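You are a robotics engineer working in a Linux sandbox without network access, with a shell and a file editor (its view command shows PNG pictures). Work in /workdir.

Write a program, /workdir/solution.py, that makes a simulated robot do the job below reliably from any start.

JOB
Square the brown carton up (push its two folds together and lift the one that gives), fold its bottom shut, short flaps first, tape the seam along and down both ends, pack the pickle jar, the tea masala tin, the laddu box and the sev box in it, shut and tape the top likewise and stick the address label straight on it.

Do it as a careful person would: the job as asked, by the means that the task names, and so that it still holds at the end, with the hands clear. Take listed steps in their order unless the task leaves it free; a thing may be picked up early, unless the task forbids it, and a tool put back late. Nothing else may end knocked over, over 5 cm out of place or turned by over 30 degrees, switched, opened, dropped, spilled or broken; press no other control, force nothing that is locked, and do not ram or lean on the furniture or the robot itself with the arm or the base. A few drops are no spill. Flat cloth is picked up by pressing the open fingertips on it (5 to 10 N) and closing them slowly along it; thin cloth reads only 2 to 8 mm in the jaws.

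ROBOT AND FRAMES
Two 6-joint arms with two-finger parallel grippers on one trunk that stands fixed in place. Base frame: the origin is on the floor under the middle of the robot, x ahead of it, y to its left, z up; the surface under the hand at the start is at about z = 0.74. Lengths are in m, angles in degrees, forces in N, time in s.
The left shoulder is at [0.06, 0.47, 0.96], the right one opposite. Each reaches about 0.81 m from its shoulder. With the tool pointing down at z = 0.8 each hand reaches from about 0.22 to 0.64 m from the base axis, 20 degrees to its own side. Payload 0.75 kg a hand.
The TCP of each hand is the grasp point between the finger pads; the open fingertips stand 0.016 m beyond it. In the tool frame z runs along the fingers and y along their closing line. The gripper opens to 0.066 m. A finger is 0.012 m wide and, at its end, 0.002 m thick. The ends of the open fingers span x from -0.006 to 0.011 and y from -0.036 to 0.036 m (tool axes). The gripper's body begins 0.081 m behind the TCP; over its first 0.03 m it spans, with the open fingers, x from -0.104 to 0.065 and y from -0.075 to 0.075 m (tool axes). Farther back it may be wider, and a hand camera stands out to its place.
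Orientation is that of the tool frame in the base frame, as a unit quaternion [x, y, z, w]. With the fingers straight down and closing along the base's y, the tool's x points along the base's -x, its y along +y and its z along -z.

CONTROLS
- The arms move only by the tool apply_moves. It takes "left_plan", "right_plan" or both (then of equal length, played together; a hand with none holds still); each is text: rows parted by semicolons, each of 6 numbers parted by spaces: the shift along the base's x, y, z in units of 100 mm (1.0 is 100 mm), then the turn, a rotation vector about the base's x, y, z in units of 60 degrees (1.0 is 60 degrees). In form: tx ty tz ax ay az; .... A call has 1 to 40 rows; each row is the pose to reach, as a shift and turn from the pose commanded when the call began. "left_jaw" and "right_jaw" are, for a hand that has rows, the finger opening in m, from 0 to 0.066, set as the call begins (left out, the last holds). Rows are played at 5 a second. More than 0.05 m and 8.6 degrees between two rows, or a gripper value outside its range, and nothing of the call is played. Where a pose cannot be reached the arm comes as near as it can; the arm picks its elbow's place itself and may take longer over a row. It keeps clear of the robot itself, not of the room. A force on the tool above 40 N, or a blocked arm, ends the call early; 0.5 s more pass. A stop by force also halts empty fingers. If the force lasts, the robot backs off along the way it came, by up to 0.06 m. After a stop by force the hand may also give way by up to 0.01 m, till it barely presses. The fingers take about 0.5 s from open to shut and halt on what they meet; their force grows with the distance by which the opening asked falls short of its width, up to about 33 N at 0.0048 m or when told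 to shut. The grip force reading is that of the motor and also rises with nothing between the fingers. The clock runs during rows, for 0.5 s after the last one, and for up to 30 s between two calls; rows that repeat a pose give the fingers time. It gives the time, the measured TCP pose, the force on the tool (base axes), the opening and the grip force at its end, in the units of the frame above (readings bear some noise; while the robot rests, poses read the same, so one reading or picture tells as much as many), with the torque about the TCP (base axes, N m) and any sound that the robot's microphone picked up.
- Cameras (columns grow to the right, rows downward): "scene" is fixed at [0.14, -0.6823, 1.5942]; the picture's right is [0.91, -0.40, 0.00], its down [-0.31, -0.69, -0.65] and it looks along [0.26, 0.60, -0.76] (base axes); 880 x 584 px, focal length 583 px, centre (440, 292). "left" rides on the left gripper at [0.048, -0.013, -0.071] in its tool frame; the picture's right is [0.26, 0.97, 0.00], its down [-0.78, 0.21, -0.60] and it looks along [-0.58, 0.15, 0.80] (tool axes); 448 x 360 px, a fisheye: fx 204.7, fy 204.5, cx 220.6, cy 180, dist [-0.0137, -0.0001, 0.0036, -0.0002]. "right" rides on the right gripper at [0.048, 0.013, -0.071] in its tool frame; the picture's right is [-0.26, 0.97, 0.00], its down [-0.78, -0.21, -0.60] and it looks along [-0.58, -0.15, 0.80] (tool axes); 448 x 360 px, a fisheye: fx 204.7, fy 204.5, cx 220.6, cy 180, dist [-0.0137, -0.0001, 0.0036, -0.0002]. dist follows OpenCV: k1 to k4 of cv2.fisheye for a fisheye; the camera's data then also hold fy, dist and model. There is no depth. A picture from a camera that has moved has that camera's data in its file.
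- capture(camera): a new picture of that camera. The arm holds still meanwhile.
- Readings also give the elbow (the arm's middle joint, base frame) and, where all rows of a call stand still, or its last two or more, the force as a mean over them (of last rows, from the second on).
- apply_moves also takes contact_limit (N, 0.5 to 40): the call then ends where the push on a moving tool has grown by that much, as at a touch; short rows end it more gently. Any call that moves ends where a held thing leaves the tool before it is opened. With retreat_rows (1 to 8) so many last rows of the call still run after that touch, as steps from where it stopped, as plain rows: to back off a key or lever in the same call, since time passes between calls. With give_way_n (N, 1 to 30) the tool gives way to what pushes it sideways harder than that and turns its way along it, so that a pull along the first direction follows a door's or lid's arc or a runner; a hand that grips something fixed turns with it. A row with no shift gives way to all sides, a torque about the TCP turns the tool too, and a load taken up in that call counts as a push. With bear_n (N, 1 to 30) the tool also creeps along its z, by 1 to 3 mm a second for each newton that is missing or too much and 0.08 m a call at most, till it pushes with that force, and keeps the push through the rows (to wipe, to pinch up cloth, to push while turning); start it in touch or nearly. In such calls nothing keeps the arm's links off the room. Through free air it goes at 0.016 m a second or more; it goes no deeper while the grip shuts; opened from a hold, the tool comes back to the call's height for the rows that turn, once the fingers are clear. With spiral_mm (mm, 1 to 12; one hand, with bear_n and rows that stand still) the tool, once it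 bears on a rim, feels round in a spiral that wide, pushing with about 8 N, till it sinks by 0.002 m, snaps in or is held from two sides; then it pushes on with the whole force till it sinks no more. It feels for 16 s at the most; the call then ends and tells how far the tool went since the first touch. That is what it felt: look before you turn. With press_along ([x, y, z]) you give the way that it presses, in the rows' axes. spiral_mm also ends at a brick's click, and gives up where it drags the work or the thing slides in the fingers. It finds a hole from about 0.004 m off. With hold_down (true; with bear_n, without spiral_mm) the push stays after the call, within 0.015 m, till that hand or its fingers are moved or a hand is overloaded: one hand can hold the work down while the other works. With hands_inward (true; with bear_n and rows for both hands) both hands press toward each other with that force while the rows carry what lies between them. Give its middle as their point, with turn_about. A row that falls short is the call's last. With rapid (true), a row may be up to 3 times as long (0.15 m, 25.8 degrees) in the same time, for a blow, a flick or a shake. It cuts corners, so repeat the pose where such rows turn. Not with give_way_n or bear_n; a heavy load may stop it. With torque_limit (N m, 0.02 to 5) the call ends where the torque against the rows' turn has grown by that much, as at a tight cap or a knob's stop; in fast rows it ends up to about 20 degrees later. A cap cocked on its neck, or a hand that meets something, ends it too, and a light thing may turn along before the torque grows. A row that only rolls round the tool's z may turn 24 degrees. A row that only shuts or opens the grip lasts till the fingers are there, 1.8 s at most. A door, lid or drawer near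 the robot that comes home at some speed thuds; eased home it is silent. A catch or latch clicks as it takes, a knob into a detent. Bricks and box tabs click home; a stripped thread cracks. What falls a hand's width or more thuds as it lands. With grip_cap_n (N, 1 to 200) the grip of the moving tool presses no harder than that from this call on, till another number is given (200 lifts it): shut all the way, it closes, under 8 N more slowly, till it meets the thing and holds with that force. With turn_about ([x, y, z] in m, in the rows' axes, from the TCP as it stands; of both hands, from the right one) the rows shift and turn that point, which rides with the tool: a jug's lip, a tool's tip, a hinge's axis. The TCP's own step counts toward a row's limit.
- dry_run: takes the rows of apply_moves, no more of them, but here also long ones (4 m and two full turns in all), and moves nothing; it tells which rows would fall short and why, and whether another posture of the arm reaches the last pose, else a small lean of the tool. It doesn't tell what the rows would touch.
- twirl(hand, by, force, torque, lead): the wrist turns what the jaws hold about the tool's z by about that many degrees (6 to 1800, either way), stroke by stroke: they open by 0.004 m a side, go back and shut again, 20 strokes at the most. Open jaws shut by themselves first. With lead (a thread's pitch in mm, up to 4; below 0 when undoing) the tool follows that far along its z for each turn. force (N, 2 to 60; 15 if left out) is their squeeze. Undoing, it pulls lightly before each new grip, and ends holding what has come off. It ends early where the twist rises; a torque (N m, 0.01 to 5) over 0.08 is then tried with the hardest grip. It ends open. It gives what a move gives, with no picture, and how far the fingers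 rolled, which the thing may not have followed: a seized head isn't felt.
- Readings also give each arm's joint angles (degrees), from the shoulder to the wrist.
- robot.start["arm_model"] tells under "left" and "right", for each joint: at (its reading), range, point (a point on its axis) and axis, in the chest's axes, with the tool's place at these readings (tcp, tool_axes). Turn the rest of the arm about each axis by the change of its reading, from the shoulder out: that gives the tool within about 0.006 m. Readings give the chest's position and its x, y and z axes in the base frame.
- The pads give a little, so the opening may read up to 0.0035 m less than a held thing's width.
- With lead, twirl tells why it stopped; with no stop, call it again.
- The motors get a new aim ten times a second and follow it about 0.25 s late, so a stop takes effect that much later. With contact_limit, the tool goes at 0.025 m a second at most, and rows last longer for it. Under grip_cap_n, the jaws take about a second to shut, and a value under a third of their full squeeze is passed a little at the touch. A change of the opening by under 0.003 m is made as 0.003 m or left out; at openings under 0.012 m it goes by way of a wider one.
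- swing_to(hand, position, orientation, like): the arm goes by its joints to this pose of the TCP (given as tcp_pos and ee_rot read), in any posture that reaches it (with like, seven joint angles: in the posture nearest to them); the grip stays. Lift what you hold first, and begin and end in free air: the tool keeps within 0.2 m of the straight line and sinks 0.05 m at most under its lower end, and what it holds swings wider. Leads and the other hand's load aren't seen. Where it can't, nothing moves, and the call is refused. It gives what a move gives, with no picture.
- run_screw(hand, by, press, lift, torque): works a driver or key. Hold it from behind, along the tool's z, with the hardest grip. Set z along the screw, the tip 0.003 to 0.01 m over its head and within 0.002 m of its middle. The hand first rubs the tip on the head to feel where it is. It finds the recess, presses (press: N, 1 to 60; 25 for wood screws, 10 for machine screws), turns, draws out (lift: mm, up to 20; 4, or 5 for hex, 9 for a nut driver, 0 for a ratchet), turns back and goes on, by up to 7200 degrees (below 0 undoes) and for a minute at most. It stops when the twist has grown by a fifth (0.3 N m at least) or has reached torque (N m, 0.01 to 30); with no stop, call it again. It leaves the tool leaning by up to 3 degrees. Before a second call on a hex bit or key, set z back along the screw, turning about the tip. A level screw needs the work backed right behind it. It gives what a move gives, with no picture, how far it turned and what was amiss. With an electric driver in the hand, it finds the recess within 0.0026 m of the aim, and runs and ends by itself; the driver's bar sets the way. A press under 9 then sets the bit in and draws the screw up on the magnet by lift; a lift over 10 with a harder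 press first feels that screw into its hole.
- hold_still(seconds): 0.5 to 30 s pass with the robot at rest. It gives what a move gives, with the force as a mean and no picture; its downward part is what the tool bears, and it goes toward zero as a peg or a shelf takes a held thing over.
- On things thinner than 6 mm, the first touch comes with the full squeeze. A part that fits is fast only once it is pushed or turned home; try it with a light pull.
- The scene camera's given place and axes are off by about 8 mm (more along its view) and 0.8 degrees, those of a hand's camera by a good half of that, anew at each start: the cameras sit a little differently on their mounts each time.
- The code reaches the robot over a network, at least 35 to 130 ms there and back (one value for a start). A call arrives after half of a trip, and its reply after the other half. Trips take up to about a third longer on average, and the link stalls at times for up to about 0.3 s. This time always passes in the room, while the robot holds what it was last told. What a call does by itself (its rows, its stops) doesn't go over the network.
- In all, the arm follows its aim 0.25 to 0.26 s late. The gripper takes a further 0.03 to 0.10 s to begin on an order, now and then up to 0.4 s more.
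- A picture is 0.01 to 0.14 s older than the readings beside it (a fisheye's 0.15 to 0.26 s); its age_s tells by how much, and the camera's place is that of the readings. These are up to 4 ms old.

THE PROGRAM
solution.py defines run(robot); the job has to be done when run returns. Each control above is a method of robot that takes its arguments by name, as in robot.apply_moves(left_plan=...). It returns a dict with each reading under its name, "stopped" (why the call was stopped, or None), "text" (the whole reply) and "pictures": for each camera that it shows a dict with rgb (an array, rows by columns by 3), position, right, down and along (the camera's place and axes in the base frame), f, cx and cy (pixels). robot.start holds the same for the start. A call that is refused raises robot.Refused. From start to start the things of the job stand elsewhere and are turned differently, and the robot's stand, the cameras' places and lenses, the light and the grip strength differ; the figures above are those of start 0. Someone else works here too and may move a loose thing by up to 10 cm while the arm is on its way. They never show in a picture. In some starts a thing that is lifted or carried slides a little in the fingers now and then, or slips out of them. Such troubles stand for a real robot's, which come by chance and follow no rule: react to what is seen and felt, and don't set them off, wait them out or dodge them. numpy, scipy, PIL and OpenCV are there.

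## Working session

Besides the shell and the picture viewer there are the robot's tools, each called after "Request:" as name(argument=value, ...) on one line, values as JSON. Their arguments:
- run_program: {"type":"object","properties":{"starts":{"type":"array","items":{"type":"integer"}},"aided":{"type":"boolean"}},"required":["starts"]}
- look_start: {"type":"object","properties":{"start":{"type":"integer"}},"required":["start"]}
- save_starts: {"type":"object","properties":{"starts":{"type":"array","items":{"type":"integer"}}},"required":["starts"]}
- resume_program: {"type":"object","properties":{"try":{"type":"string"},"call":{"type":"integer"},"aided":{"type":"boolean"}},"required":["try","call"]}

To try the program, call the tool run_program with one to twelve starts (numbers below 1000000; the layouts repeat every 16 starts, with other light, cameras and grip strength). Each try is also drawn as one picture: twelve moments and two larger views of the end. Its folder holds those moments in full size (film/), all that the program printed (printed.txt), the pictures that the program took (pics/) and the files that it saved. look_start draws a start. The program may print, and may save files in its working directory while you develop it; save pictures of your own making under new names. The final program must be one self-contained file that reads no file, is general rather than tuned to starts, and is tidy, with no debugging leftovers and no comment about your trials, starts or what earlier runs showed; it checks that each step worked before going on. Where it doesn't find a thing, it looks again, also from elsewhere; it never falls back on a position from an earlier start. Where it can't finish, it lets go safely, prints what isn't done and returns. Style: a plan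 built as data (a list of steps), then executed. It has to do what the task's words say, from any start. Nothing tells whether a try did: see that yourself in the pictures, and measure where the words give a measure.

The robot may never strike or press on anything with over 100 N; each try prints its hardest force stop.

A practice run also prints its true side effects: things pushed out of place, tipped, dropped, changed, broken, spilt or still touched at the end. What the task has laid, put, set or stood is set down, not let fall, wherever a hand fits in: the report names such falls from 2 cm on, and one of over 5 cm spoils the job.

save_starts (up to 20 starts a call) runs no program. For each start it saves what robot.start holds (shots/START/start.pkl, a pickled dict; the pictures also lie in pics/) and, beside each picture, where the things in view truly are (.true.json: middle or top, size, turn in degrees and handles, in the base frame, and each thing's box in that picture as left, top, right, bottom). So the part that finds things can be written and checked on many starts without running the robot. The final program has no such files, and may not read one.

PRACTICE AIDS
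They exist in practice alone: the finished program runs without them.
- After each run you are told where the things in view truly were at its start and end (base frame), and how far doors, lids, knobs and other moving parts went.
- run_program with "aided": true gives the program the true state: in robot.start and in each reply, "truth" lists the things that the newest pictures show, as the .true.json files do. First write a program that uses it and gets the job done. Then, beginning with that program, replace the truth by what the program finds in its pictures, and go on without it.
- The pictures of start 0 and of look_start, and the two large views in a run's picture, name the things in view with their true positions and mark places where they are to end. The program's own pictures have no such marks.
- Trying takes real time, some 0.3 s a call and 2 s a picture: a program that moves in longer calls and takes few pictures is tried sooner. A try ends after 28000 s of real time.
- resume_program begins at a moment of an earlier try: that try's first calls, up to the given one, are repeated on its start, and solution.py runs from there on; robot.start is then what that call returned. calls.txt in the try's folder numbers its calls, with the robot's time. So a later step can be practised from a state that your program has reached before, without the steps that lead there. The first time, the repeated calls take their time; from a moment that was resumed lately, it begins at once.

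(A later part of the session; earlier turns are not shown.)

```bash
cd /workdir; cat src/a_base.py src/b_arm.py
```

```text
"""Squares up a flat carton, tapes its bottom, packs it, tapes its top and labels it."""
from collections import namedtuple
from contextlib import contextmanager, suppress
from functools import cached_property
from itertools import product

import cv2
import numpy as np
from scipy import ndimage
from scipy.optimize import least_squares
from scipy.spatial.transform import Rotation

TABLE = 0.74
X, Y, Z = np.eye(3)
HANDS = ("left", "right")


class Failure(Exception):
    """Something did not work."""


class Slipped(Failure):
    """A held thing has left the hand."""


# ---------------------------------------------------------------- geometry

def vec(*values):
    return np.array(values, float)


def unit(v):
    return np.asarray(v, float) / np.linalg.norm(v)


def cos_sin(degrees):
    return np.cos(np.radians(degrees)), np.sin(np.radians(degrees))


def ramp(value, low, high):
    return np.clip((value - low) / (high - low), 0, 1)


def rotation(vector):
    return cv2.Rodrigues(np.array(vector, float))[0]


def turn(axis, degrees):
    return rotation(unit(axis) * np.radians(degrees))


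def rotvec(matrix):
    return Rotation.from_matrix(matrix).as_rotvec()


def wrap(degrees, period=360.0):
    return (degrees + period / 2) % period - period / 2


def heading(v):
    return np.degrees(np.arctan2(v[1], v[0]))


class Pose:
    """A rigid frame: origin p and axes R (columns)."""

    def __init__(self, p=(0, 0, 0), R=None):
        self.p = np.array(p, float)
        self.R = np.eye(3) if R is None else np.array(R, float)

    def __matmul__(self, other):
        if isinstance(other, Pose):
            return Pose(self.p + self.R @ other.p, self.R @ other.R)
        return np.asarray(other, float) @ self.R.T + self.p

    def inv(self):
        return Pose(-self.R.T @ self.p, self.R.T)

    def shifted(self, by):
        return Pose(self.p + by, self.R)

    def ahead(self, distance):
        return Pose(self.p + distance * self.R[:, 2], self.R)

    def turned(self, axis, degrees, about=None):
        about = self.p if about is None else about
        R = turn(axis, degrees)
        return Pose(about + R @ (self.p - about), R @ self.R)

    def nudged(self, six):
        return Pose(self.p + six[:3], rotation(six[3:6]) @ self.R)

    def to(self, other):
        return np.r_[other.p - self.p, rotvec(other.R @ self.R.T)]

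    def gap(self, other):
        six = self.to(other)
        return np.linalg.norm(six[:3]), np.degrees(np.linalg.norm(six[3:]))


def flat_pose(x, y, yaw, z=TABLE):
    return Pose((x, y, z), turn(Z, yaw))


def tool(point, along, closing):
    """The tool frame at a point, its fingers along one direction and closing along another."""
    z = unit(along)
    y = unit(closing - np.dot(closing, z) * z)
    return Pose(point, np.column_stack([np.cross(y, z), y, z]))


class Solid:
    """A block, its edges along z rounded or not, and the colour by which it is known in pictures."""

    SQUARE = np.array([(1, 1), (-1, 1), (-1, -1), (1, -1)])
    CIRCLE = 1.008 * np.column_stack(cos_sin(np.arange(9, 360, 18)))

    def __init__(self, pose, half, rounding=0.0, colour=None):
        self.pose, self.half, self.rounding, self.colour = pose, np.array(half, float), rounding, colour

    def placed(self, pose):
        return Solid(pose @ self.pose, self.half, self.rounding, self.colour)

    def ring(self):
        """The corners of its cross-section."""
        corners = (self.half[:2] - self.rounding) * self.SQUARE
        return np.repeat(corners, 5, 0) + self.rounding * self.CIRCLE if self.rounding else corners

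    def corners(self):
        ring = self.ring()
        return self.pose @ np.column_stack([np.tile(ring, (2, 1)), np.repeat([-self.half[2], self.half[2]], len(ring))])

    def distance(self, points):
        out = np.abs((points - self.pose.p) @ self.pose.R) - self.half
        if self.rounding:
            out[..., :2] = np.linalg.norm(np.maximum(out[..., :2] + self.rounding, 0), axis=-1, keepdims=True) * (1, 0) - self.rounding
        return np.linalg.norm(np.maximum(out, 0), axis=-1) + np.minimum(out.max(-1), 0)

    def range(self, eye, rays):
        """How far each ray from the eye runs till it meets the solid."""
        half = self.half - self.rounding * vec(0.15, 0.15, 0)
        start, along = self.pose.inv() @ eye, rays @ self.pose.R + 1e-12
        crossings = np.stack([-half - start, half - start])[:, None] / along
        enter, leave = crossings.min(0).max(-1), crossings.max(0).min(-1)
        return np.where((enter < leave) & (enter > 0), enter, np.inf)

    def outline(self, eye, pitch):
        """Marks, in the solid's own frame, along the edges that bound it as it is seen from the eye."""
        ring, height, eye = self.ring(), self.half[2], self.pose.inv() @ eye
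        sides = np.roll(ring, -1, 0) - ring
        facing = ((eye[:2] - ring) * sides[:, ::-1]) @ (1, -1) > 0
        edges = [(vec(*corner, end * height), vec(*side, 0)) for end in (-1, 1)
                 for corner, side, seen in zip(ring, sides, facing) if seen != (end * eye[2] > height)]
        edges += [(vec(*corner, -height), 2 * height * Z) for corner in ring[facing != np.roll(facing, 1)]]
        marks = []
        for start, run in edges:
            length = np.linalg.norm(run)
            count = int(length / pitch + 1) if length > 0.005 else 0
            marks += [(point, run / length, -point) for point in start + np.outer(np.arange(count) + 0.5, run) / max(count, 1)]
        return np.array(marks).reshape(-1, 3, 3)


def block(middle, size, colour=None):
    return Solid(Pose(middle), np.array(size) / 2, colour=colour)


def drum(middle, radius, height, colour=None):
    return Solid(Pose(middle), (radius, radius, height / 2), radius, colour)


# ---------------------------------------------------------------- cameras

class View:
    """A picture with its lens and the pose of its camera."""

    def __init__(self, picture):
        self.rgb = np.asarray(picture["rgb"])
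        axes = np.column_stack([picture["right"], picture["down"], picture["along"]])
        self.pose = Pose(picture["position"], Rotation.from_matrix(axes).as_matrix())
        self.focal = vec(picture["f"], picture.get("fy", picture["f"]))
        self.centre = vec(picture["cx"], picture["cy"]) - 0.5
        self.dist = np.asarray(picture["dist"]) if picture.get("model") == "fisheye" else None
        rim = cv2.morphologyEx((self.rgb.max(2) < 14).astype(np.uint8), cv2.MORPH_OPEN, np.ones((9, 9), np.uint8))
        self.hidden = cv2.dilate(np.pad(rim[1:-1, 1:-1], 1, constant_values=1), np.ones((7, 7), np.uint8))
        self.evidences = {}

    @cached_property
    def colours(self):
        return colour_maps(self.rgb)

    @cached_property
    def murk(self):
        """Where the picture is too dark to tell card from anything else."""
        level = cv2.dilate(cv2.blur(self.rgb.max(2), (3, 3)), np.ones((7, 7), np.uint8))
        return (level < 0.4 * np.percentile(level[self.hidden == 0], 60)).astype(np.float32)

    def evidence(self, colour):
        """At half size: above 0 where the picture has that colour, below it where not, and about 0 where it is hidden."""
        if colour not in self.evidences:
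            likeness = self.colours[colour]
            if colour in ("pink", "blue", "white"):
                likeness = np.maximum(likeness, filled(likeness > 0.4))
            unknown = (self.hidden > 0) | (self.rgb.min(2) > 250) & (likeness < 0.24)
            full = np.where(unknown, -0.1, np.clip(2.5 * likeness - 0.7, -0.7, 1)).astype(np.float32)
            self.evidences[colour] = cv2.resize(full, None, fx=0.5, fy=0.5, interpolation=cv2.INTER_AREA)
        return self.evidences[colour]

    def shows(self, pixels):
        return sample(self.hidden, pixels) == 0

    def hide(self, balls):
        """Marks the part of the picture that balls (x, y, z and radius) cover as hidden."""
        for *middle, radius in balls:
            ray = middle - self.pose.p
            distance = np.linalg.norm(ray)
            if distance > 1.2 * radius and ray @ self.pose.R[:, 2] > 0:
                across = tool(middle, ray, np.cross(ray, vec(0.36, 0.48, 0.8)))
                rim = across @ np.column_stack([Solid.CIRCLE * radius / np.sqrt(1 - (radius / distance) ** 2), np.zeros(20)])
                cv2.fillPoly(self.hidden, [np.clip(self.project(rim), -3e3, 3e3).round().astype(np.int32)], 1)

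    def _bend(self, angle):
        return angle * (1 + sum(k * angle ** (2 * i + 2) for i, k in enumerate(self.dist)))

    def project(self, points, pose=None):
        q = (pose or self.pose).inv() @ points
        if self.dist is None:
            return q[..., :2] / np.maximum(q[..., 2:], 1e-3) * self.focal + self.centre
        r = np.maximum(np.linalg.norm(q[..., :2], axis=-1, keepdims=True), 1e-9)
        angle = np.minimum(np.arctan2(r, q[..., 2:]), 1.7)
        return q[..., :2] / r * self._bend(angle) * self.focal + self.centre

    def rays(self, pixels):
        m = (np.asarray(pixels, float) - self.centre) / self.focal
        if self.dist is None:
            d = np.concatenate([m, np.ones_like(m[..., :1])], -1)
        else:
            r = np.maximum(np.linalg.norm(m, axis=-1, keepdims=True), 1e-9)
            angle = r.copy()
            for _ in range(5):
                angle += r - self._bend(angle)
            d = np.concatenate([m / r * np.sin(angle), np.cos(angle)], -1)
        return (d / np.linalg.norm(d, axis=-1, keepdims=True)) @ self.pose.R.T

    def on_level(self, pixels, z):
        d = self.rays(pixels)
        return self.pose.p + d * (z - self.pose.p[2]) / np.minimum(d[..., 2:], -1e-3)


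# ---------------------------------------------------------------- arms

UPPER_ARM, FOREARM, HAND_LENGTH = vec(0.05955, 0, 0.3), 0.3, 0.1997
JOINT_RANGE = np.array([[-175, 175], [-104, 70], [2, 178], [-175, 175], [-105, 126], [-175, 175]], float)
TOOL_AXES = np.column_stack([-Z, Y, X])
SIDE = {"left": 1.0, "right": -1.0}
HAND_CORNERS = np.array([(x, y, z) for x in (-0.104, 0.065) for y in (-0.075, 0.075) for z in (-0.081, -0.16)]
                        + [(0, -0.036, 0.016), (0, 0.036, 0.016)])


def other(hand):
    return HANDS[1 - HANDS.index(hand)]


def shoulder(hand):
    return vec(0.06, 0.47 * SIDE[hand], 0.96)


def chain(hand, q):
    """The points and axes of the six joints, and the tool's pose, at joint angles q."""
    s = -SIDE[hand]
    R = turn(Z, s * q[0])
    axes = [s * Z, R[:, 1], R[:, 1]]
    R = R @ turn(Y, q[1])
    elbow = shoulder(hand) + R @ UPPER_ARM
    R = R @ turn(Y, q[2] - 90)
    wrist = elbow + FOREARM * R[:, 0]
    axes.append(s * R[:, 0])
    R = R @ turn(X, s * q[3])
    axes.append(R[:, 1])
    R = R @ turn(Y, q[4]) @ turn(X, s * q[5])
    axes.append(s * R[:, 0])
    points = np.array([shoulder(hand)] * 2 + [elbow] + [wrist] * 3)
    return points, np.array(axes), Pose(wrist + HAND_LENGTH * R[:, 0], R @ TOOL_AXES)


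def joints_for(hand, pose):
    """Joint angles for a tool pose, with the wrist bent forward, and the reach to spare."""
    s = -SIDE[hand]
    d = pose.p - HAND_LENGTH * pose.R[:, 2] - shoulder(hand)
    upper = np.linalg.norm(UPPER_ARM)
    spare = upper + FOREARM - np.linalg.norm(d)
    span = min(np.linalg.norm(d), upper + FOREARM - 1e-6)
    lean = np.degrees(np.arctan2(UPPER_ARM[0], UPPER_ARM[2]))
    rise = np.degrees(np.arctan2(d[2], np.hypot(d[0], d[1])))
    at_shoulder = np.degrees(np.arccos((upper ** 2 + span ** 2 - FOREARM ** 2) / (2 * upper * span)))
    at_elbow = np.degrees(np.arccos((upper ** 2 + FOREARM ** 2 - span ** 2) / (2 * upper * FOREARM)))
    arm = [s * heading(d), 90 - rise - at_shoulder - lean, 180 - at_elbow + lean]
    W = (turn(Z, heading(d)) @ turn(Y, arm[1] + arm[2] - 90)).T @ pose.R @ TOOL_AXES.T
    roll, twist = np.degrees(np.arctan2(W[1, 0], -W[2, 0])), np.degrees(np.arctan2(W[0, 1], W[0, 2]))
    bend = np.degrees(np.arccos(np.clip(W[0, 0], -1, 1)))
    return vec(*arm, s * roll, bend, s * twist), spare


def jacobian(hand, q, point=None):
    """How a point of the tool shifts and turns per degree of each joint."""
    points, axes, pose = chain(hand, q)
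    return np.radians(np.c_[np.cross(axes, (pose.p if point is None else point) - points), axes].T)


class ArmErrors:
    """What lies between an arm's readings and the truth: the joints' zeros and the camera's seat."""

    SPREAD = np.r_[1.5, 0.4, 0.6, 3.0, 3.0, 4.0, [0.004] * 3, [0.008] * 3]

    def __init__(self, hand, values=None):
        self.hand = hand
        self.values = np.zeros(12) if values is None else values

    def true_pose(self, read, q):
        return chain(self.hand, q + self.values[:6])[2] @ chain(self.hand, q)[2].inv() @ read

    def read_pose(self, pose, q):
        return chain(self.hand, q - self.values[:6])[2] @ chain(self.hand, q)[2].inv() @ pose

    def true_camera(self, read, q):
        nominal = chain(self.hand, q)[2]
        return chain(self.hand, q + self.values[:6])[2] @ (nominal.inv() @ read).nudged(self.values[6:])


# ---------------------------------------------------------------- room to move

FINGER_BALLS = [(0.002, 0.001, 0.012, 0.005)] + [
    (side * x, y, z, radius) for side in (-1, 1) for x, y, z, radius in
    ((0.005, 0.004, 0.0, 0.006), (0.01, 0.007, -0.017, 0.009), (0.016, 0.011, -0.04, 0.012), (0.014, 0.012, -0.063, 0.014))]
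BODY_BALLS = ([(x, y, -0.098, 0.018) for x in (-0.012, 0.012) for y in (-0.058, -0.03, 0, 0.03, 0.058)]
              + [(0, y, -0.087, 0.011) for y in (-0.069, 0.069)]
              + [(0, 0, -0.125, 0.035), (0, 0, -0.16, 0.037), (0, 0, -0.2, 0.044)] + [(-0.045, 0, -0.125, 0.02)]
              + [(-0.081, y, z, 0.023) for y in (-0.008, 0.008) for z in (-0.104, -0.135)])
BEHIND_FINGERS = len(BODY_BALLS) + 11


def hand_balls(hand, width):
    """Balls (x, y, z and radius, in the tool's frame) that cover a hand; those of the fingers come first."""
    fingers = [(x, side * (y + width / 2), z, radius) for side in (-1, 1) for x, y, z, radius in FINGER_BALLS]
    return np.array(fingers + BODY_BALLS + [(0.05, -0.013 * SIDE[hand], z, 0.017) for z in (-0.083, -0.1)])


def arm_balls(hand, q, on_tool):
    points, _, pose = chain(hand, q)
    links = [(*(points[0] + t * (points[2] - points[0])), 0.045) for t in (0.6, 0.8, 1.0)]
    links += [(*(points[2] + t * (points[3] - points[2])), 0.036) for t in np.arange(1, 7) / 7]
    return np.r_[np.c_[pose @ on_tool[:, :3], on_tool[:, 3]], links]


def apart(a, b):
    """The least gap between two sets of balls, or between each pair of two series of sets."""
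    gaps = np.linalg.norm(a[..., :, None, :3] - b[..., None, :, :3], axis=-1) - a[..., :, None, 3] - b[..., None, :, 3]
    return gaps.min((-1, -2))
```

```bash
cd /workdir; cat src/c_rig.py
```

```text
def friction_band(q):
    """How far each joint's order must lead its angle, in degrees, to move it backward and forward."""
    lever = (np.linalg.norm(UPPER_ARM) * np.sin(np.radians(q[1] + 11.2)) + FOREARM * np.sin(np.radians(q[1] + q[2]))) / 0.55
    half = vec(0.25, 0.4 + 1.0 * lever, 0.55, 0.22, 0.3, 0.2)
    middle = vec(0, -0.6 * lever, 0, 0, 0, 0)
    return middle - half, middle + half


AMPLE, CRAMPED = 0.02, -0.008

# A part of a hand's way: its poses, the opening of its jaws, the things its fingers may meet and those left out of account.
Leg = namedtuple("Leg", "poses width touch ignore", defaults=[(), ()])


class Rig:
    """Moves the two arms along paths given in true coordinates, and takes pictures."""

    def __init__(self, robot):
        self.robot = robot
        self.state = robot.start
        self.errors = {hand: ArmErrors(hand) for hand in HANDS}
        self.aim, self.wish, self.lead = {}, {}, {hand: np.zeros(6) for hand in HANDS}
        self.load = {hand: np.zeros((0, 4)) for hand in HANDS}
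        self.solids = {"table": [block((0.7, 0, TABLE - 0.1), (1.04, 2.0, 0.2))],
                       "trunk": [block((-0.1, 0, 0.63), (0.55, 1.4, 0.41))],
                       "leaflet": [block((0.1, 0, 0.15), (0.2, 0.5, 0.34)).placed(Pose((0.61, 0, TABLE), turn(Y, 30)))]}
        for hand in HANDS:
            self.sync(hand)

    def read(self, hand):
        return Pose(self.state[hand + "_tcp_pos"], Rotation.from_quat(self.state[hand + "_ee_rot"]).as_matrix())

    def joints(self, hand):
        return np.delete(np.array(self.state[hand + "_joint angles"], float), 2)

    def width(self, hand):
        return self.state[hand + "_width"]

    def force(self, hand):
        return np.array(self.state[hand + "_ft_force"], float)

    def pose(self, hand):
        """Where the tool truly is."""
        return self.errors[hand].true_pose(self.read(hand), self.joints(hand))

    def true_joints(self, hand):
        return self.wish[hand] + self.errors[hand].values[:6]

    def goal(self, hand):
        """Where the tool was last told to be."""
        return chain(hand, self.true_joints(hand))[2]

    def sync(self, hand):
        """Takes the arm's present place as the one it was told, so that the next move makes up for the rest."""
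        self.wish[hand] = joints_for(hand, self.read(hand))[0]
        self.aim[hand] = chain(hand, self.wish[hand] + self.lead[hand])[2]

    def move(self, left=None, right=None, speed=0.12, spin=35.0, jaws=None, rest=0, by_joints=False, free=True,
             **options):
        """Takes the hands through waypoints in step with each other.

        free names the hands that end in free air (True: all that move)."""
        ways = {hand: [way] if isinstance(way, Pose) else list(way)
                for hand, way in zip(HANDS, (left, right)) if way is not None}
        free = list(ways) if free is True else free or ()
        for hand in jaws or ():
            ways.setdefault(hand, [self.goal(hand)])
        count = max(len(way) for way in ways.values())
        ways = {hand: [self.goal(hand)] + way + [way[-1]] * (count - len(way)) for hand, way in ways.items()}
        rows = self._orders(self._paced(ways, min(speed / 5, 0.04), min(spin / 5, 7.0), by_joints))
        rows += [rows[-1]] * rest
        options.update({hand + "_jaw": float(np.clip(width, 0, 0.066)) for hand, width in (jaws or {}).items()})
        size = int(np.ceil(len(rows) / np.ceil(len(rows) / 40)))
        for first in range(0, len(rows), size):
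            self._play(rows[first:first + size], options)
        LOG('   mv', self.robot.n, *[(h[0], (self.goal(h).to(self.pose(h)) * np.repeat([1000, 57.3], 3)).round(0).astype(int).tolist(), self.force(h).round(0).astype(int).tolist()) for h in ways])
        for hand in free:
            self.sync(hand)

    def wait(self, seconds):
        self.state = self.robot.hold_still(seconds=seconds)

    def balls(self, hand, angles=None, width=None):
        """The balls that cover an arm and its load at each of a series of true joint angles."""
        angles = [self.true_joints(hand)] if angles is None else angles
        on_tool = np.r_[self.load[hand], hand_balls(hand, self.width(hand) if width is None else width)]
        return np.array([arm_balls(hand, q, on_tool) for q in angles])

    def gaps(self, balls, touch=(), ignore=()):
        """For each set of balls, its least gap to the things in the room. Fingers and load may touch some of them."""
        least = np.full(len(balls), 1.0)
        for name, solids in self.solids.items():
            part = balls[:, -BEHIND_FINGERS:] if name in touch else balls
            for solid in solids if name not in ignore else ():
                least = np.minimum(least, (solid.distance(part[..., :3]) - part[..., 3]).min(1))
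        return least

    def leeway(self, hand, angles):
        """How many degrees true joint angles, and their readings, keep from the joints' limits."""
        both = np.array([angles, angles - self.errors[hand].values[:6]])
        return min((both - JOINT_RANGE[:, 0]).min(), (JOINT_RANGE[:, 1] - both).min())

    def ease(self, hand, poses):
        """The joint angles along poses, and how far they keep from all limits, reckoned as a length."""
        angles, spare = (np.array(part) for part in zip(*(joints_for(hand, pose) for pose in poses)))
        limits = min(self.leeway(hand, angles) - 2, angles[:, 4].min() - 15, 60 - np.abs(np.diff(angles, axis=0)).max(initial=0))
        return angles, min(0.6 * (spare.min() - 0.004), 0.002 * limits)

    def sweep(self, hand, leg):
        return self.balls(hand, self.ease(hand, leg.poses)[0], leg.width)

    def room(self, hand, legs, beside=None):
        """The least gap that an arm keeps along legs: to things, to its own limits and to the balls beside it."""
        least = AMPLE
        for leg in legs:
            angles, slack = self.ease(hand, leg.poses)
            if slack < 0:
                return slack - 0.1
            balls = self.balls(hand, angles, leg.width)
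            least = min(least, slack, self.gaps(balls, leg.touch, leg.ignore).min())
            if beside is not None:
                least = min(least, apart(balls[:, None], beside).min() - 0.012)
        return least - 0.002 * np.abs(angles[:, [3, 5]]).max() / 90

    def ranked(self, hand, options, legs, cost=None, beside=None):
        """A hand's options with their worth, best first. legs(hand, *option) gives the way that one stands for."""
        worths = [self.room(hand, legs(hand, *option), beside) - (cost(*option) if cost else 0) for option in options]
        return [(worths[i], options[i]) for i in np.argsort(worths)[::-1]]

    def choose(self, hand, options, legs, cost=None, beside=None):
        """The option that leaves a hand most room, beside the other arm as it stands or as given."""
        beside = self.balls(other(hand)) if beside is None else beside
        worth, option = self.ranked(hand, list(options), legs, cost, beside)[0]
        LOG('  choose', caller(), hand, round(worth, 4), option, explain(self, hand, legs(hand, *option), beside))
        if worth + (cost(*option) if cost else 0) < CRAMPED:
            raise Failure(f"the {hand} hand has no room")
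        return option

    def best_pair(self, options, legs, cost=None):
        """The most room that both hands can have, also between them on their last legs, and the options that give it."""
        options = options if isinstance(options, dict) else dict.fromkeys(HANDS, list(options))
        best = [[(worth, option, self.sweep(hand, legs(hand, *option)[-1]))
                 for worth, option in self.ranked(hand, list(options[hand]), legs, cost)[:30]] for hand in HANDS]

        def least(a, b):
            return min(a[0], b[0], apart(a[2], b[2]).min() - 0.012)
        pair = max(product(*best), key=lambda pair: least(*pair) + 0.1 * (pair[0][0] + pair[1][0]))
        LOG('  choose', caller(), round(least(*pair), 4), [(round(p[0], 4), p[1], explain(self, h, legs(h, *p[1]))) for h, p in zip(HANDS, pair)])
        return least(*pair), {hand: choice[1] for hand, choice in zip(HANDS, pair)}

    def choose_pair(self, options, legs, cost=None):
        room, pair = self.best_pair(options, legs, cost)
        if room < CRAMPED:
            raise Failure("the hands have no room")
        return pair

    def back_off(self, *hands):
        """Takes hands a short way out of what they are at: backward and upward, as far as there is room for that."""
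        def legs(hand, *direction):
            return [Leg([self.goal(hand).shifted(distance * unit(direction)) for distance in (0.02, 0.045)], self.width(hand))]
        ways = {}
        for hand in hands:
            usual = unit(Z - self.goal(hand).R[:, 2])
            directions = [tuple(usual)] + [way for way in product((-1, 0, 1), (-1, 0, 1), (0, 0.5, 1.5)) if any(way)]
            best = self.ranked(hand, directions, legs, lambda *way: -0.01 * unit(way) @ usual, self.balls(other(hand)))[0][1]
            ways[hand] = legs(hand, *best)[0].poses[-1]
        self.move(**ways, speed=0.1)

    def travel(self, left=None, right=None, jaws=None, speed=0.25, spin=42.0, rest=0):
        """Takes the hands through free air to poses, round whatever stands in the way."""
        targets = {hand: pose for hand, pose in zip(HANDS, (left, right)) if pose is not None}
        widths = {hand: (jaws or {}).get(hand, self.width(hand)) for hand in HANDS}
        ends = {hand: (self.true_joints(hand), joints_for(hand, targets[hand])[0] if hand in targets
                       else self.true_joints(hand)) for hand in HANDS}
        for margin in (0.022, 0.01):
            for routes in self._routes(ends, widths, margin):
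                LOG('  narrow route') if margin < 0.02 else None
                ways = {hand: [chain(hand, q)[2] for q in routes[hand][1:]] for hand in targets}
                return self.move(**ways, jaws=jaws, speed=speed * min(1, 60 * margin), spin=spin, rest=rest, by_joints=True)
        raise Failure("there is no free way for the " + " and ".join(targets) + " arm")

    def _routes(self, ends, widths, margin):
        """Series of joint angles from start to end for both arms that keep clear of everything."""
        dice = np.random.default_rng(0)

        def sweep(hand, route):
            share = np.linspace(0, 1, 13)[:, None]
            return self.balls(hand, np.concatenate([a + share * (b - a) for a, b in zip(route, route[1:])]), widths[hand])

        def clear(gaps, *sweeps):
            strides = sum(np.linalg.norm(np.diff(balls[:, -BEHIND_FINGERS - 1], axis=0), axis=1) for balls in sweeps)
            gain = 5.5 * margin * np.r_[0, np.cumsum(strides)]
            first, last = (min(0.7 * gap, gap - 0.003) for gap in gaps[[0, -1]])
            return (gaps >= np.minimum(np.minimum(first + gain, last + gain[-1] - gain), margin)).all()

        def detours(hand):
            def stretch(q):
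                return np.linalg.norm((chain(hand, q)[0][3] - shoulder(hand))[:2])
            start, end = ends[hand]
            farthest = max(0.47, stretch(start), stretch(end)) if len(self.load[hand]) else np.inf
            yield [start, start + (end - start) / 3, end + (start - end) / 3, end]
            if np.abs(end - start).max() > 1.0:
                for size in np.linspace(0.03, 0.25, 150):
                    vias = []
                    for q, far in ((start, end), (end, start)):
                        pose = chain(hand, q + dice.uniform(0, 0.3) * (far - q) * dice.integers(2))[2]
                        pose = pose.shifted(size * (dice.normal(size=3) * 0.4 + Z * dice.random())).ahead(-size * dice.random())
                        angles, slack = self.ease(hand, [pose])
                        vias += [angles[0]] if slack > 0.016 and stretch(angles[0]) < farthest else []
                    if len(vias) == 2:
                        yield [start, *vias, end]

        found = {hand: [] for hand in HANDS}
        sources = {hand: detours(hand) for hand in HANDS}
        for _ in range(150):
            for hand in HANDS:
                route = next(sources[hand], None)
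                balls = None if route is None else sweep(hand, route)
                if route is not None and clear(self.gaps(balls), balls):
                    found[hand].append((route, balls))
                    for partner, others in found[other(hand)][:6]:
                        if clear(apart(balls, others) - 0.015, balls, others):
                            yield {hand: route, other(hand): partner}

    def _paced(self, ways, stride, swing, by_joints):
        """True joint angles at even paces along the ways."""
        dense = {hand: [way[0]] for hand, way in ways.items()}
        for hand, way in ways.items():
            q = self.true_joints(hand)
            for b in way[1:]:
                start, q = q, joints_for(hand, b)[0]
                parts = np.linspace(0, 1, 25)[1:] if by_joints else [1.0]
                dense[hand] += [chain(hand, start + t * (q - start))[2] if t < 1 else b for t in parts]
        costs = np.max([[max(a.gap(b)[0] / stride, a.gap(b)[1] / swing, 1e-6) for a, b in zip(way, way[1:])]
                        for way in dense.values()], axis=0)
        clock = np.r_[0, np.cumsum(costs)]
        ticks = np.linspace(0, clock[-1], int(np.ceil(clock[-1])) + 1)[1:]
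        paces = {hand: [self.true_joints(hand)] for hand in ways}
        for place in np.interp(ticks, clock, np.arange(len(clock))):
            for hand, way in dense.items():
                i = min(int(place), len(way) - 2)
                pose = way[i].nudged((place - i) * way[i].to(way[i + 1]))
                q, spare = joints_for(hand, pose)
                if spare < 0.001 or self.leeway(hand, q) < 0 or np.abs(q - paces[hand][-1]).max() > 45:
                    LOG('   path', hand, q.round(0), round(spare, 4))
                    raise Failure(f"the {hand} arm can't follow its path")
                paces[hand].append(q)
        return paces

    def _orders(self, paces):
        """Rows of (pose to order, angles wished, lead), with each joint led by what its friction takes."""
        rows = [{hand: (self.aim[hand], self.wish[hand], self.lead[hand]) for hand in paces}]
        for k in range(1, len(next(iter(paces.values())))):
            row = {}
            for hand, angles in paces.items():
                wish = angles[k] - self.errors[hand].values[:6]
                lead = np.clip(rows[-1][hand][2] + 4 * (angles[k] - angles[k - 1]), *friction_band(wish))
                row[hand] = (chain(hand, wish + lead)[2], wish, lead)
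            last = rows[-1]
            parts = int(np.max([np.array(last[hand][0].gap(row[hand][0])) / (0.048, 8.3) for hand in row])) + 1
            rows += [{hand: (last[hand][0].nudged(t * last[hand][0].to(row[hand][0])), *row[hand][1:]) for hand in row}
                     for t in np.arange(1, parts + 1) / parts]
        return rows[1:]

    def _play(self, rows, options):
        scale = np.repeat([10.0, 3 / np.pi], 3)
        plans = {hand + "_plan": ";".join(" ".join(f"{v:.5f}" for v in self.aim[hand].to(row[hand][0]) * scale)
                                          for row in rows) for hand in rows[0]}
        self.state = self.robot.apply_moves(**plans, **options)
        stopped = self.state["stopped"] or ("out of reach" if "out of reach" in self.state["text"] else None)
        for hand, last in rows[-1].items():
            self.aim[hand], self.wish[hand], self.lead[hand] = last
            if stopped:
                self.lead[hand] = np.zeros(6)
                self.sync(hand)
        if stopped:
            raise (Slipped if "left the tool" in stopped else Failure)("a move was " + stopped.split(";")[0])

    def view(self, camera):
        view = View(self.robot.capture(camera=camera)["pictures"][camera])
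        if camera in HANDS:
            view.read, view.joints = view.pose, self.joints(camera)
            view.pose = self.errors[camera].true_camera(view.read, view.joints)
        for hand in HANDS:
            q = self.joints(hand) + self.errors[hand].values[:6]
            view.hide(arm_balls(hand, q, hand_balls(hand, self.width(hand))) + (0, 0, 0, 0.004))
        return view
```

```bash
cd /workdir; cat src/h_job.py src/k_flaps.py
```

```text
# ---------------------------------------------------------------- what is known, and looking

def carried(grip, balls):
    """Balls given in a thing's frame, in that of the tool that holds it."""
    return np.c_[grip.inv() @ balls[:, :3], balls[:, 3]]


class Job(Rig):
    """The rig together with what is known of the things round it."""

    def __init__(self, robot):
        super().__init__(robot)
        self.mounts = {hand: self.read(hand).inv() @ View(robot.start["pictures"][hand]).pose for hand in HANDS}
        self.carton = self.edge = None
        self.views = []
        self.guesses = []
        self.places = {}
        self.gun_rest = self.gun_home = None
        self.held = {}
        self.attempt = 0
        self.fold_offset = 0.0

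    def note_carton(self, carton):
        self.carton = carton
        self.solids.update({name: [solid] for name, solid in zip(PANELS, carton.solids())})

    @contextmanager
    def supposing(self, carton, *later):
        """For planning: as if the carton were so, and the later places of it were taken as well."""
        known = self.carton
        self.note_carton(carton)
        self.solids["later"] = [solid for each in later for solid in each.solids()]
        try:
            yield
        finally:
            self.note_carton(known)
            self.solids["later"] = []

    def note_thing(self, name, pose):
        self.places[name] = pose
        self.solids[name] = parts_at(name, pose)

    def note_held(self, hand, name, grip, balls):
        """Takes note of a thing in a hand: the tool's pose in the thing's frame, and balls that cover the thing."""
        self.held[hand] = (name, grip)
        self.load[hand] = carried(grip, balls)
        if name != LABEL:
            self.solids.pop(name, None)

    def note_let_go(self, hand):
        self.held.pop(hand, None)
        self.load[hand] = np.zeros((0, 4))

    def holds(self, name):
        return self.held.get(THINGS[name].hand, [None])[0] == name

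    def open_jaws(self, *hands):
        return {hand: 0.066 for hand in hands if hand not in self.held}

    def carton_room(self, carton):
        """The least gap between the carton, were it so, and the things round it or the edge of the table."""
        points = carton.points()
        gaps = [solid.distance(points).min() for name, solids in self.solids.items()
                if name not in PANELS + ("table",) for solid in solids]
        feet = points[points[:, 2] < TABLE + 0.008]
        return min(gaps + list((feet - self.edge.p) @ self.edge.R[:, 0] + 0.04))

    def vantage(self, hand, target, azimuth, dip, distance, beside=None):
        """A tool pose from which the hand's camera sees a target, looking about that way and that far down."""
        def legs(hand, swing, rise, roll, further):
            R = turn(Z, azimuth + swing) @ turn(Y, dip + rise) @ turn(X, roll)
            camera = tool(target - (distance + further) * R[:, 0], R[:, 0], -R[:, 2]) @ Pose(R=turn(X, -22))
            return [Leg([camera @ self.mounts[hand].inv()], 0.066)]
        options = product((0, -20, 20), (0, -12, 12), range(-150, 151, 30), (0, 0.05))
        option = self.choose(hand, options, legs, lambda swing, rise, roll, further: 1e-4 * (abs(swing) + abs(rise)) + 0.05 * further, beside)
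        return legs(hand, *option)[0].poses[0]

    def peek(self, hand, target, azimuth, dip, distance):
        self.travel(**{hand: self.vantage(hand, target, azimuth, dip, distance)}, jaws=self.open_jaws(hand), rest=2)
        return self.view(hand)

    def look(self, *guesses):
        """Looks at the carton with both hands, if need be from several sides, and takes note of how it is."""
        guesses = guesses or tuple(dict.fromkeys([self.carton, *self.guesses]))
        self.guesses += guesses
        self.note_carton(guesses[0])
        target, views = self.carton.pose.p + 0.02 * Z, []
        for swing, dip, distance in ((0, 52, 0.28), (20, 65, 0.3), (-20, 42, 0.33)):
            poses, beside = {}, np.array([[(0, 0, 0, 0)]])
            for hand in HANDS:
                azimuth = heading(target - shoulder(hand)) - SIDE[hand] * swing
                poses[hand] = self.vantage(hand, target, azimuth, dip, distance, beside)
                beside = self.sweep(hand, Leg([poses[hand]], 0.066))
            self.travel(**poses, jaws=self.open_jaws(*HANDS), rest=2)
            views += [self.view(hand) for hand in HANDS]
            carton, quality = track_carton(views, guesses)
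            if quality < 0.38:
                carton, quality = track_carton(views, [roam(views, guess) for guess in guesses])
            if quality >= 0.38:
                self.note_carton(carton)
                self.views, self.guesses = views, [carton]
                return carton
        raise Failure("the carton can't be made out")

    def scan(self, hand, dip=75):
        """Pictures that between them show a hand's side of the table."""
        targets = [vec(x, ZONES[hand][0][1], TABLE + 0.04) for x in (0.41, 0.55)]
        return [self.peek(hand, target, heading(target - shoulder(hand)), dip, 0.3) for target in targets]

    def find(self, name):
        """Looks for a thing close up where it was, else on its whole side of the table, and takes note of it."""
        hand = THINGS[name].hand
        for dip in (75, 60, 85):
            near, quality = self.places.get(name), 0.0
            if near:
                target = near @ focus(name)
                pose, quality = find_thing([self.peek(hand, target, heading(target - shoulder(hand)), dip, 0.2)], name, near)
            if quality < 0.5:
                pose, quality = find_thing(self.scan(hand, dip), name)
            if quality > 0.42:
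                self.note_thing(name, pose)
                if near and np.linalg.norm(pose @ focus(name) - target) < 0.04:
                    return pose
        raise Failure(f"the {name} can't be found")

    def confirm(self, name):
        """Makes sure, from where the hand is, that a thing still rests where it did. Returns its pose."""
        known = self.places[name]
        pose, quality = find_thing([self.view(THINGS[name].hand)], name, known, 0)
        if quality < 0.42 or np.linalg.norm(pose @ focus(name) - known @ focus(name)) > 0.02:
            raise Failure(f"the {name} isn't where it was")
        self.note_thing(name, pose)
        return pose

    def glance(self, *hands):
        """The carton as it looks from where the hands are, how well it fits and how far it has shifted."""
        carton, quality = track_carton([self.view(hand) for hand in hands], [self.carton], rigid=True)
        return carton, quality, carton.pose.gap(self.carton.pose)[0]

    def confirm_carton(self, *hands):
        """Makes sure that the carton is still where it was, and takes note of its exact place."""
        carton, quality, shift = self.glance(*hands)
        if quality > 0.35 and shift < 0.015:
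            self.note_carton(carton)
        elif self.attempt < 2 or quality > 0.55:
            raise Failure("the carton isn't where it was")

    def mind_carton(self):
        """Stops short if the carton has clearly been moved."""
        _, quality, shift = self.glance(*HANDS)
        if quality > 0.45 and shift > 0.025 and self.attempt < 3:
            raise Failure("the carton has been moved")

    def park(self, *hands):
        away = [hand for hand in hands if self.goal(hand).gap(parked(hand))[0] > 0.03]
        if away:
            self.travel(**{hand: parked(hand) for hand in away})


def attitudes(out, leans, sways=range(-45, 46, 15), rolls=range(0, 360, 45)):
    """Options for a hand that points down: the way out, its lean toward that and across it, and its roll."""
    return list(product([heading(out)], leans, sways, rolls))


def attitude(azimuth, lean, sway, roll):
    return turn(Z, azimuth) @ turn(X, -sway) @ turn(Y, lean) @ turn(Z, roll) @ turn(Y, 180)


def tips_at(point, R):
    """The tool's pose with the middle of its fingertips at a point."""
    return Pose(point, R).ahead(-0.016)


def calibrate(job):
    """Looks at the flat carton from many sides with both hands, and so learns its place and the arms' errors."""
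    rough, score = max((search_flat(job.view(camera)) for camera in ("scene", "right")), key=lambda find: find[1])
    sightings, views = [], []
    for hand in HANDS[::-1]:
        job.park(other(hand))
        for pose in survey_poses(hand, rough.p, job.mounts[hand]):
            if sum(sighting["hand"] == hand for sighting in sightings) < 7:
                job.move(**{hand: pose}, speed=0.2, spin=40, by_joints=True, rest=2)
                views.append((hand, job.view(hand)))
                sightings += filter(None, [sight_flat(views[-1][1], hand)])
    if min(sum(sighting["hand"] == hand for sighting in sightings) for hand in HANDS) < 4:
        raise Failure("the flat carton can't be made out")
    errors, flat, misfits = solve_errors(sightings, sightings[-1]["rough"])
    LOG('calibrated', flat.p, heading(flat.R[:, 0]), misfits.round(1), [errors[h].values for h in HANDS])
    if (misfits > 8).sum() > 2:
        raise Failure("the pictures of the flat carton don't agree")
    job.errors = errors
    for hand, view in views:
        view.pose = errors[hand].true_camera(view.read, view.joints)
    job.edge = find_table_edge([view for _, view in views])
    if job.edge is None:
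        raise Failure("the edge of the table can't be made out")
    job.note_carton(Carton(*flat.p[:2], heading(flat.R[:, 0]), 2.0, roll=90.0))


def survey(job):
    """Finds the goods, the tape gun and the label."""
    for hand in HANDS:
        views = job.scan(hand)
        for name in (name for name, thing in THINGS.items() if thing.hand == hand):
            pose, quality = find_thing(views, name)
            if quality > 0.25:
                job.note_thing(name, pose)
            if quality < 0.5:
                job.find(name)
    middle = np.mean([job.places[name].p for name in GOODS], axis=0)
    job.solids["tray"] = [block((0, 0, 0.006), (0.215, 0.215, 0.012)).placed(flat_pose(*middle[:2], heading(job.places[LADDU].R[:, 0])))]


# ---------------------------------------------------------------- folding the flaps

# Where a fingertip goes: the flap's angle, the distance from its hinge and the height over the middle of its board.
RAISE = ((0, 0.055, 0.006), (8, 0.055, 0.006))
FOLD_SHORT = RAISE + ((35, 0.055, 0.006), (60, 0.048, 0.006), (90, 0.035, 0.006), (110, 0.034, 0.004), (126, 0.034, 0.001))
FOLD_OVER_GOODS = FOLD_SHORT[:5] + ((95, 0.034, 0.004), (100, 0.034, 0.001))
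FOLD_LONG = RAISE + ((40, 0.055, 0.006), (65, 0.05, 0.006), (90, 0.04, 0.004), (90, 0.04, 0.001))
SPREAD = ((0, 0.052, -0.006), (-30, 0.05, -0.006), (-60, 0.048, -0.006), (-90, 0.045, -0.006))


def stroke(carton, wall, stops, along, *form):
    """A hand's way through stops, from just behind the flap as it stands."""
    angle = getattr(carton, wall)
    if stops == SPREAD:
        stops = ((max(angle, 0) + 14, 0.088, -0.006), (max(angle, 0) + 12, 0.06, -0.006)) + stops
    else:
        c, s = cos_sin(min(angle, 0))
        stops = ((0, FLAP * c + 0.02, 0.024 - FLAP * s), (0, 0.05 * c, 0.024 - FLAP * s)) + stops
    R = attitude(*form)
    return [tips_at(carton.flap(wall, angle) @ vec(along, height, radius), R).ahead(0.004) for angle, radius, height in stops]


def flaps_seen(job, angles, *others):
    """The carton after its flaps were bent to rest at these angles. Flaps that were bent thrice over are taken to lie so."""
    job.look(job.carton.but(**angles), *others)
    if job.attempt > 1:
        job.note_carton(job.carton.but(**angles))
    return job.carton


def push_flaps(job, walls, stops, leans, seconds, back, right_jaws=0.0):
    """Both hands push opposite flaps through their stops, hold them there and go back through some of the stops.

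    Open jaws keep both fingertips on their flap, so that the carton can't turn away."""
    carton = job.carton
    walls, stops, jaws = (dict(zip(HANDS, pair)) for pair in (walls, stops, (0.0, right_jaws)))

    def legs(hand, *form):
        way = stroke(carton, walls[hand], stops[hand], 0.0, *form)
        return [Leg(way[:1], jaws[hand]), Leg(way, jaws[hand], PANELS, [wall + " flap" for wall in walls.values()])]
    forms = job.choose_pair({hand: attitudes(carton.panel(walls[hand]).R[:, 1], leans, *([0], (0, 180)) if jaws[hand] else ())
                             for hand in HANDS}, legs)
    ways = {hand: legs(hand, *forms[hand])[1].poses for hand in HANDS}
    job.travel(**{hand: ways[hand][0] for hand in HANDS}, jaws=jaws, rest=2)
    job.mind_carton()
    job.move(**{hand: ways[hand][1:] for hand in HANDS}, speed=0.06, free=False)
    job.wait(seconds)
    job.move(**{hand: [way[i] for i in back] + [way[back[-1]].ahead(-0.05)] for hand, way in ways.items()}, speed=0.1)
    return flaps_seen(job, {walls[hand]: 0.58 * stops[hand][-1][0] for hand in HANDS}, carton)


def fold_short_flaps(job):
    left = FOLD_OVER_GOODS if job.carton.under else FOLD_SHORT
    carton = push_flaps(job, ("left", "right"), (left, FOLD_SHORT), (-5, 5, 15, 25), 6, (6, 5))
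    if min(carton.left, carton.right) < 48:
        raise Failure("the short flaps don't stay folded")


def spread_flaps(job, *walls):
    carton = push_flaps(job, walls, (SPREAD, SPREAD), (-10, 0, 10, 20, 30), 2, (4, 3), 0.066)
    if max(getattr(carton, wall) for wall in walls) > -30:
        raise Failure("the flaps don't stay spread")


def raise_flaps(job, *walls):
    carton = push_flaps(job, walls, (RAISE, RAISE), (-15, -5, 5, 15, 25), 2, (2,))
    if min(getattr(carton, wall) for wall in walls) < -28:
        raise Failure("the flaps don't stay up")


def wedge(carton, tilt, sway, flip, across):
    """The way of the open right hand that holds both short flaps down, one by a tip and one by a flank."""
    R = turn(X, sway) @ turn(Y, tilt)
    return [carton.top @ tool(vec(x, across, z) + R @ vec(0.034, 0, 0.016), R @ -Z, R @ X * flip)
            for x, z in ((-0.062, 0.085), (-0.062, 0.04), (-0.049, -0.007))]


def push_long_flap(job, hand, wall, alongs):
    """Pushes a long flap shut and keeps the finger on it. Returns the way back."""
    def legs(hand, *option):
        return [Leg(stroke(job.carton, wall, FOLD_LONG, *option), 0.0, PANELS, [wall + " flap"])]
    options = [(along, *form) for along in alongs for form in attitudes(job.carton.panel(wall).R[:, 1], (5, 15, 25, 35))]
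    way = legs(hand, *job.choose(hand, options, legs, lambda along, *form: 0.15 * abs(along - alongs[0])))[0].poses
    job.travel(**{hand: way[0]}, jaws={hand: 0.0}, rest=1)
    job.move(**{hand: way[1:]}, speed=0.06, rest=1, free=False)
    job.note_carton(job.carton.but(**{wall: 90.0}))
    return way[6:2:-1] + [way[3].ahead(-0.03)]


def fold_long_flaps(job):
    """With the short flaps held down, the far flap is brought over them; then both long flaps are creased shut."""
    if min(job.carton.left, job.carton.right) < 48:
        fold_short_flaps(job)
    carton = job.carton
    arc = [carton.toward(carton.but(far=46.0), share) for share in np.linspace(0, 1, 5)]

    def legs(hand, *option):
        if hand == "right":
            return [Leg(wedge(carton, *option), 0.066, ignore=("left flap", "right flap"))]
        return [Leg([pinch(step, "far", *option, away=away)], width, ignore=FLAPS[1:])
                for step, away, width in ((arc[0], 1, 0.03), (arc[0], 0, 0.03), (arc[-1], 0, 0.004))]
    job.solids["far flap"] = [step.solids()[PANELS.index("far flap")] for step in arc]
    options = job.choose_pair({"left": product((-75, -68), (1, -1), [-0.088], [0.022]),
                               "right": product((24, 28), range(-30, 31, 5), (1, -1), (-0.03, -0.02, -0.01, 0))}, legs)
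    job.note_carton(carton)
    grips = [pinch(step, "far", *options["left"]) for step in arc]
    holding = wedge(carton, *options["right"])
    job.travel(left=grips[0].ahead(-0.045), right=holding[0], jaws={"left": 0.03, "right": 0.066}, rest=2)
    job.mind_carton()
    job.move(left=grips[0], speed=0.05, rest=1)
    job.move(jaws={"left": 0.0}, rest=4, free=False)
    if job.width("left") < 0.0012:
        raise Failure("the far flap was missed")
    job.move(right=holding[1:], speed=0.06, rest=1, free=False)
    job.move(left=grips[1:], spin=20, rest=1, free=False)
    job.move(right=holding[1::-1], speed=0.08)
    job.note_carton(arc[-1].but(left=88.0, right=88.0))
    right = push_long_flap(job, "right", "near", (0.035, 0.02, 0.0, -0.02))
    job.move(left=grips[2], jaws={"left": 0.03}, rest=1)
    job.move(left=grips[2].ahead(-0.085))
    job.note_carton(job.carton.but(far=25.0))
    left = push_long_flap(job, "left", "far", (-0.03, -0.015, -0.045, -0.06))
    job.wait(6)
    job.move(left=left, right=right, speed=0.08)
    carton = flaps_seen(job, dict(near=52.0, far=50.0, left=87.0, right=87.0))
    if min(carton.near, carton.far) < 40:
        raise Failure("the long flaps don't stay folded")
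```

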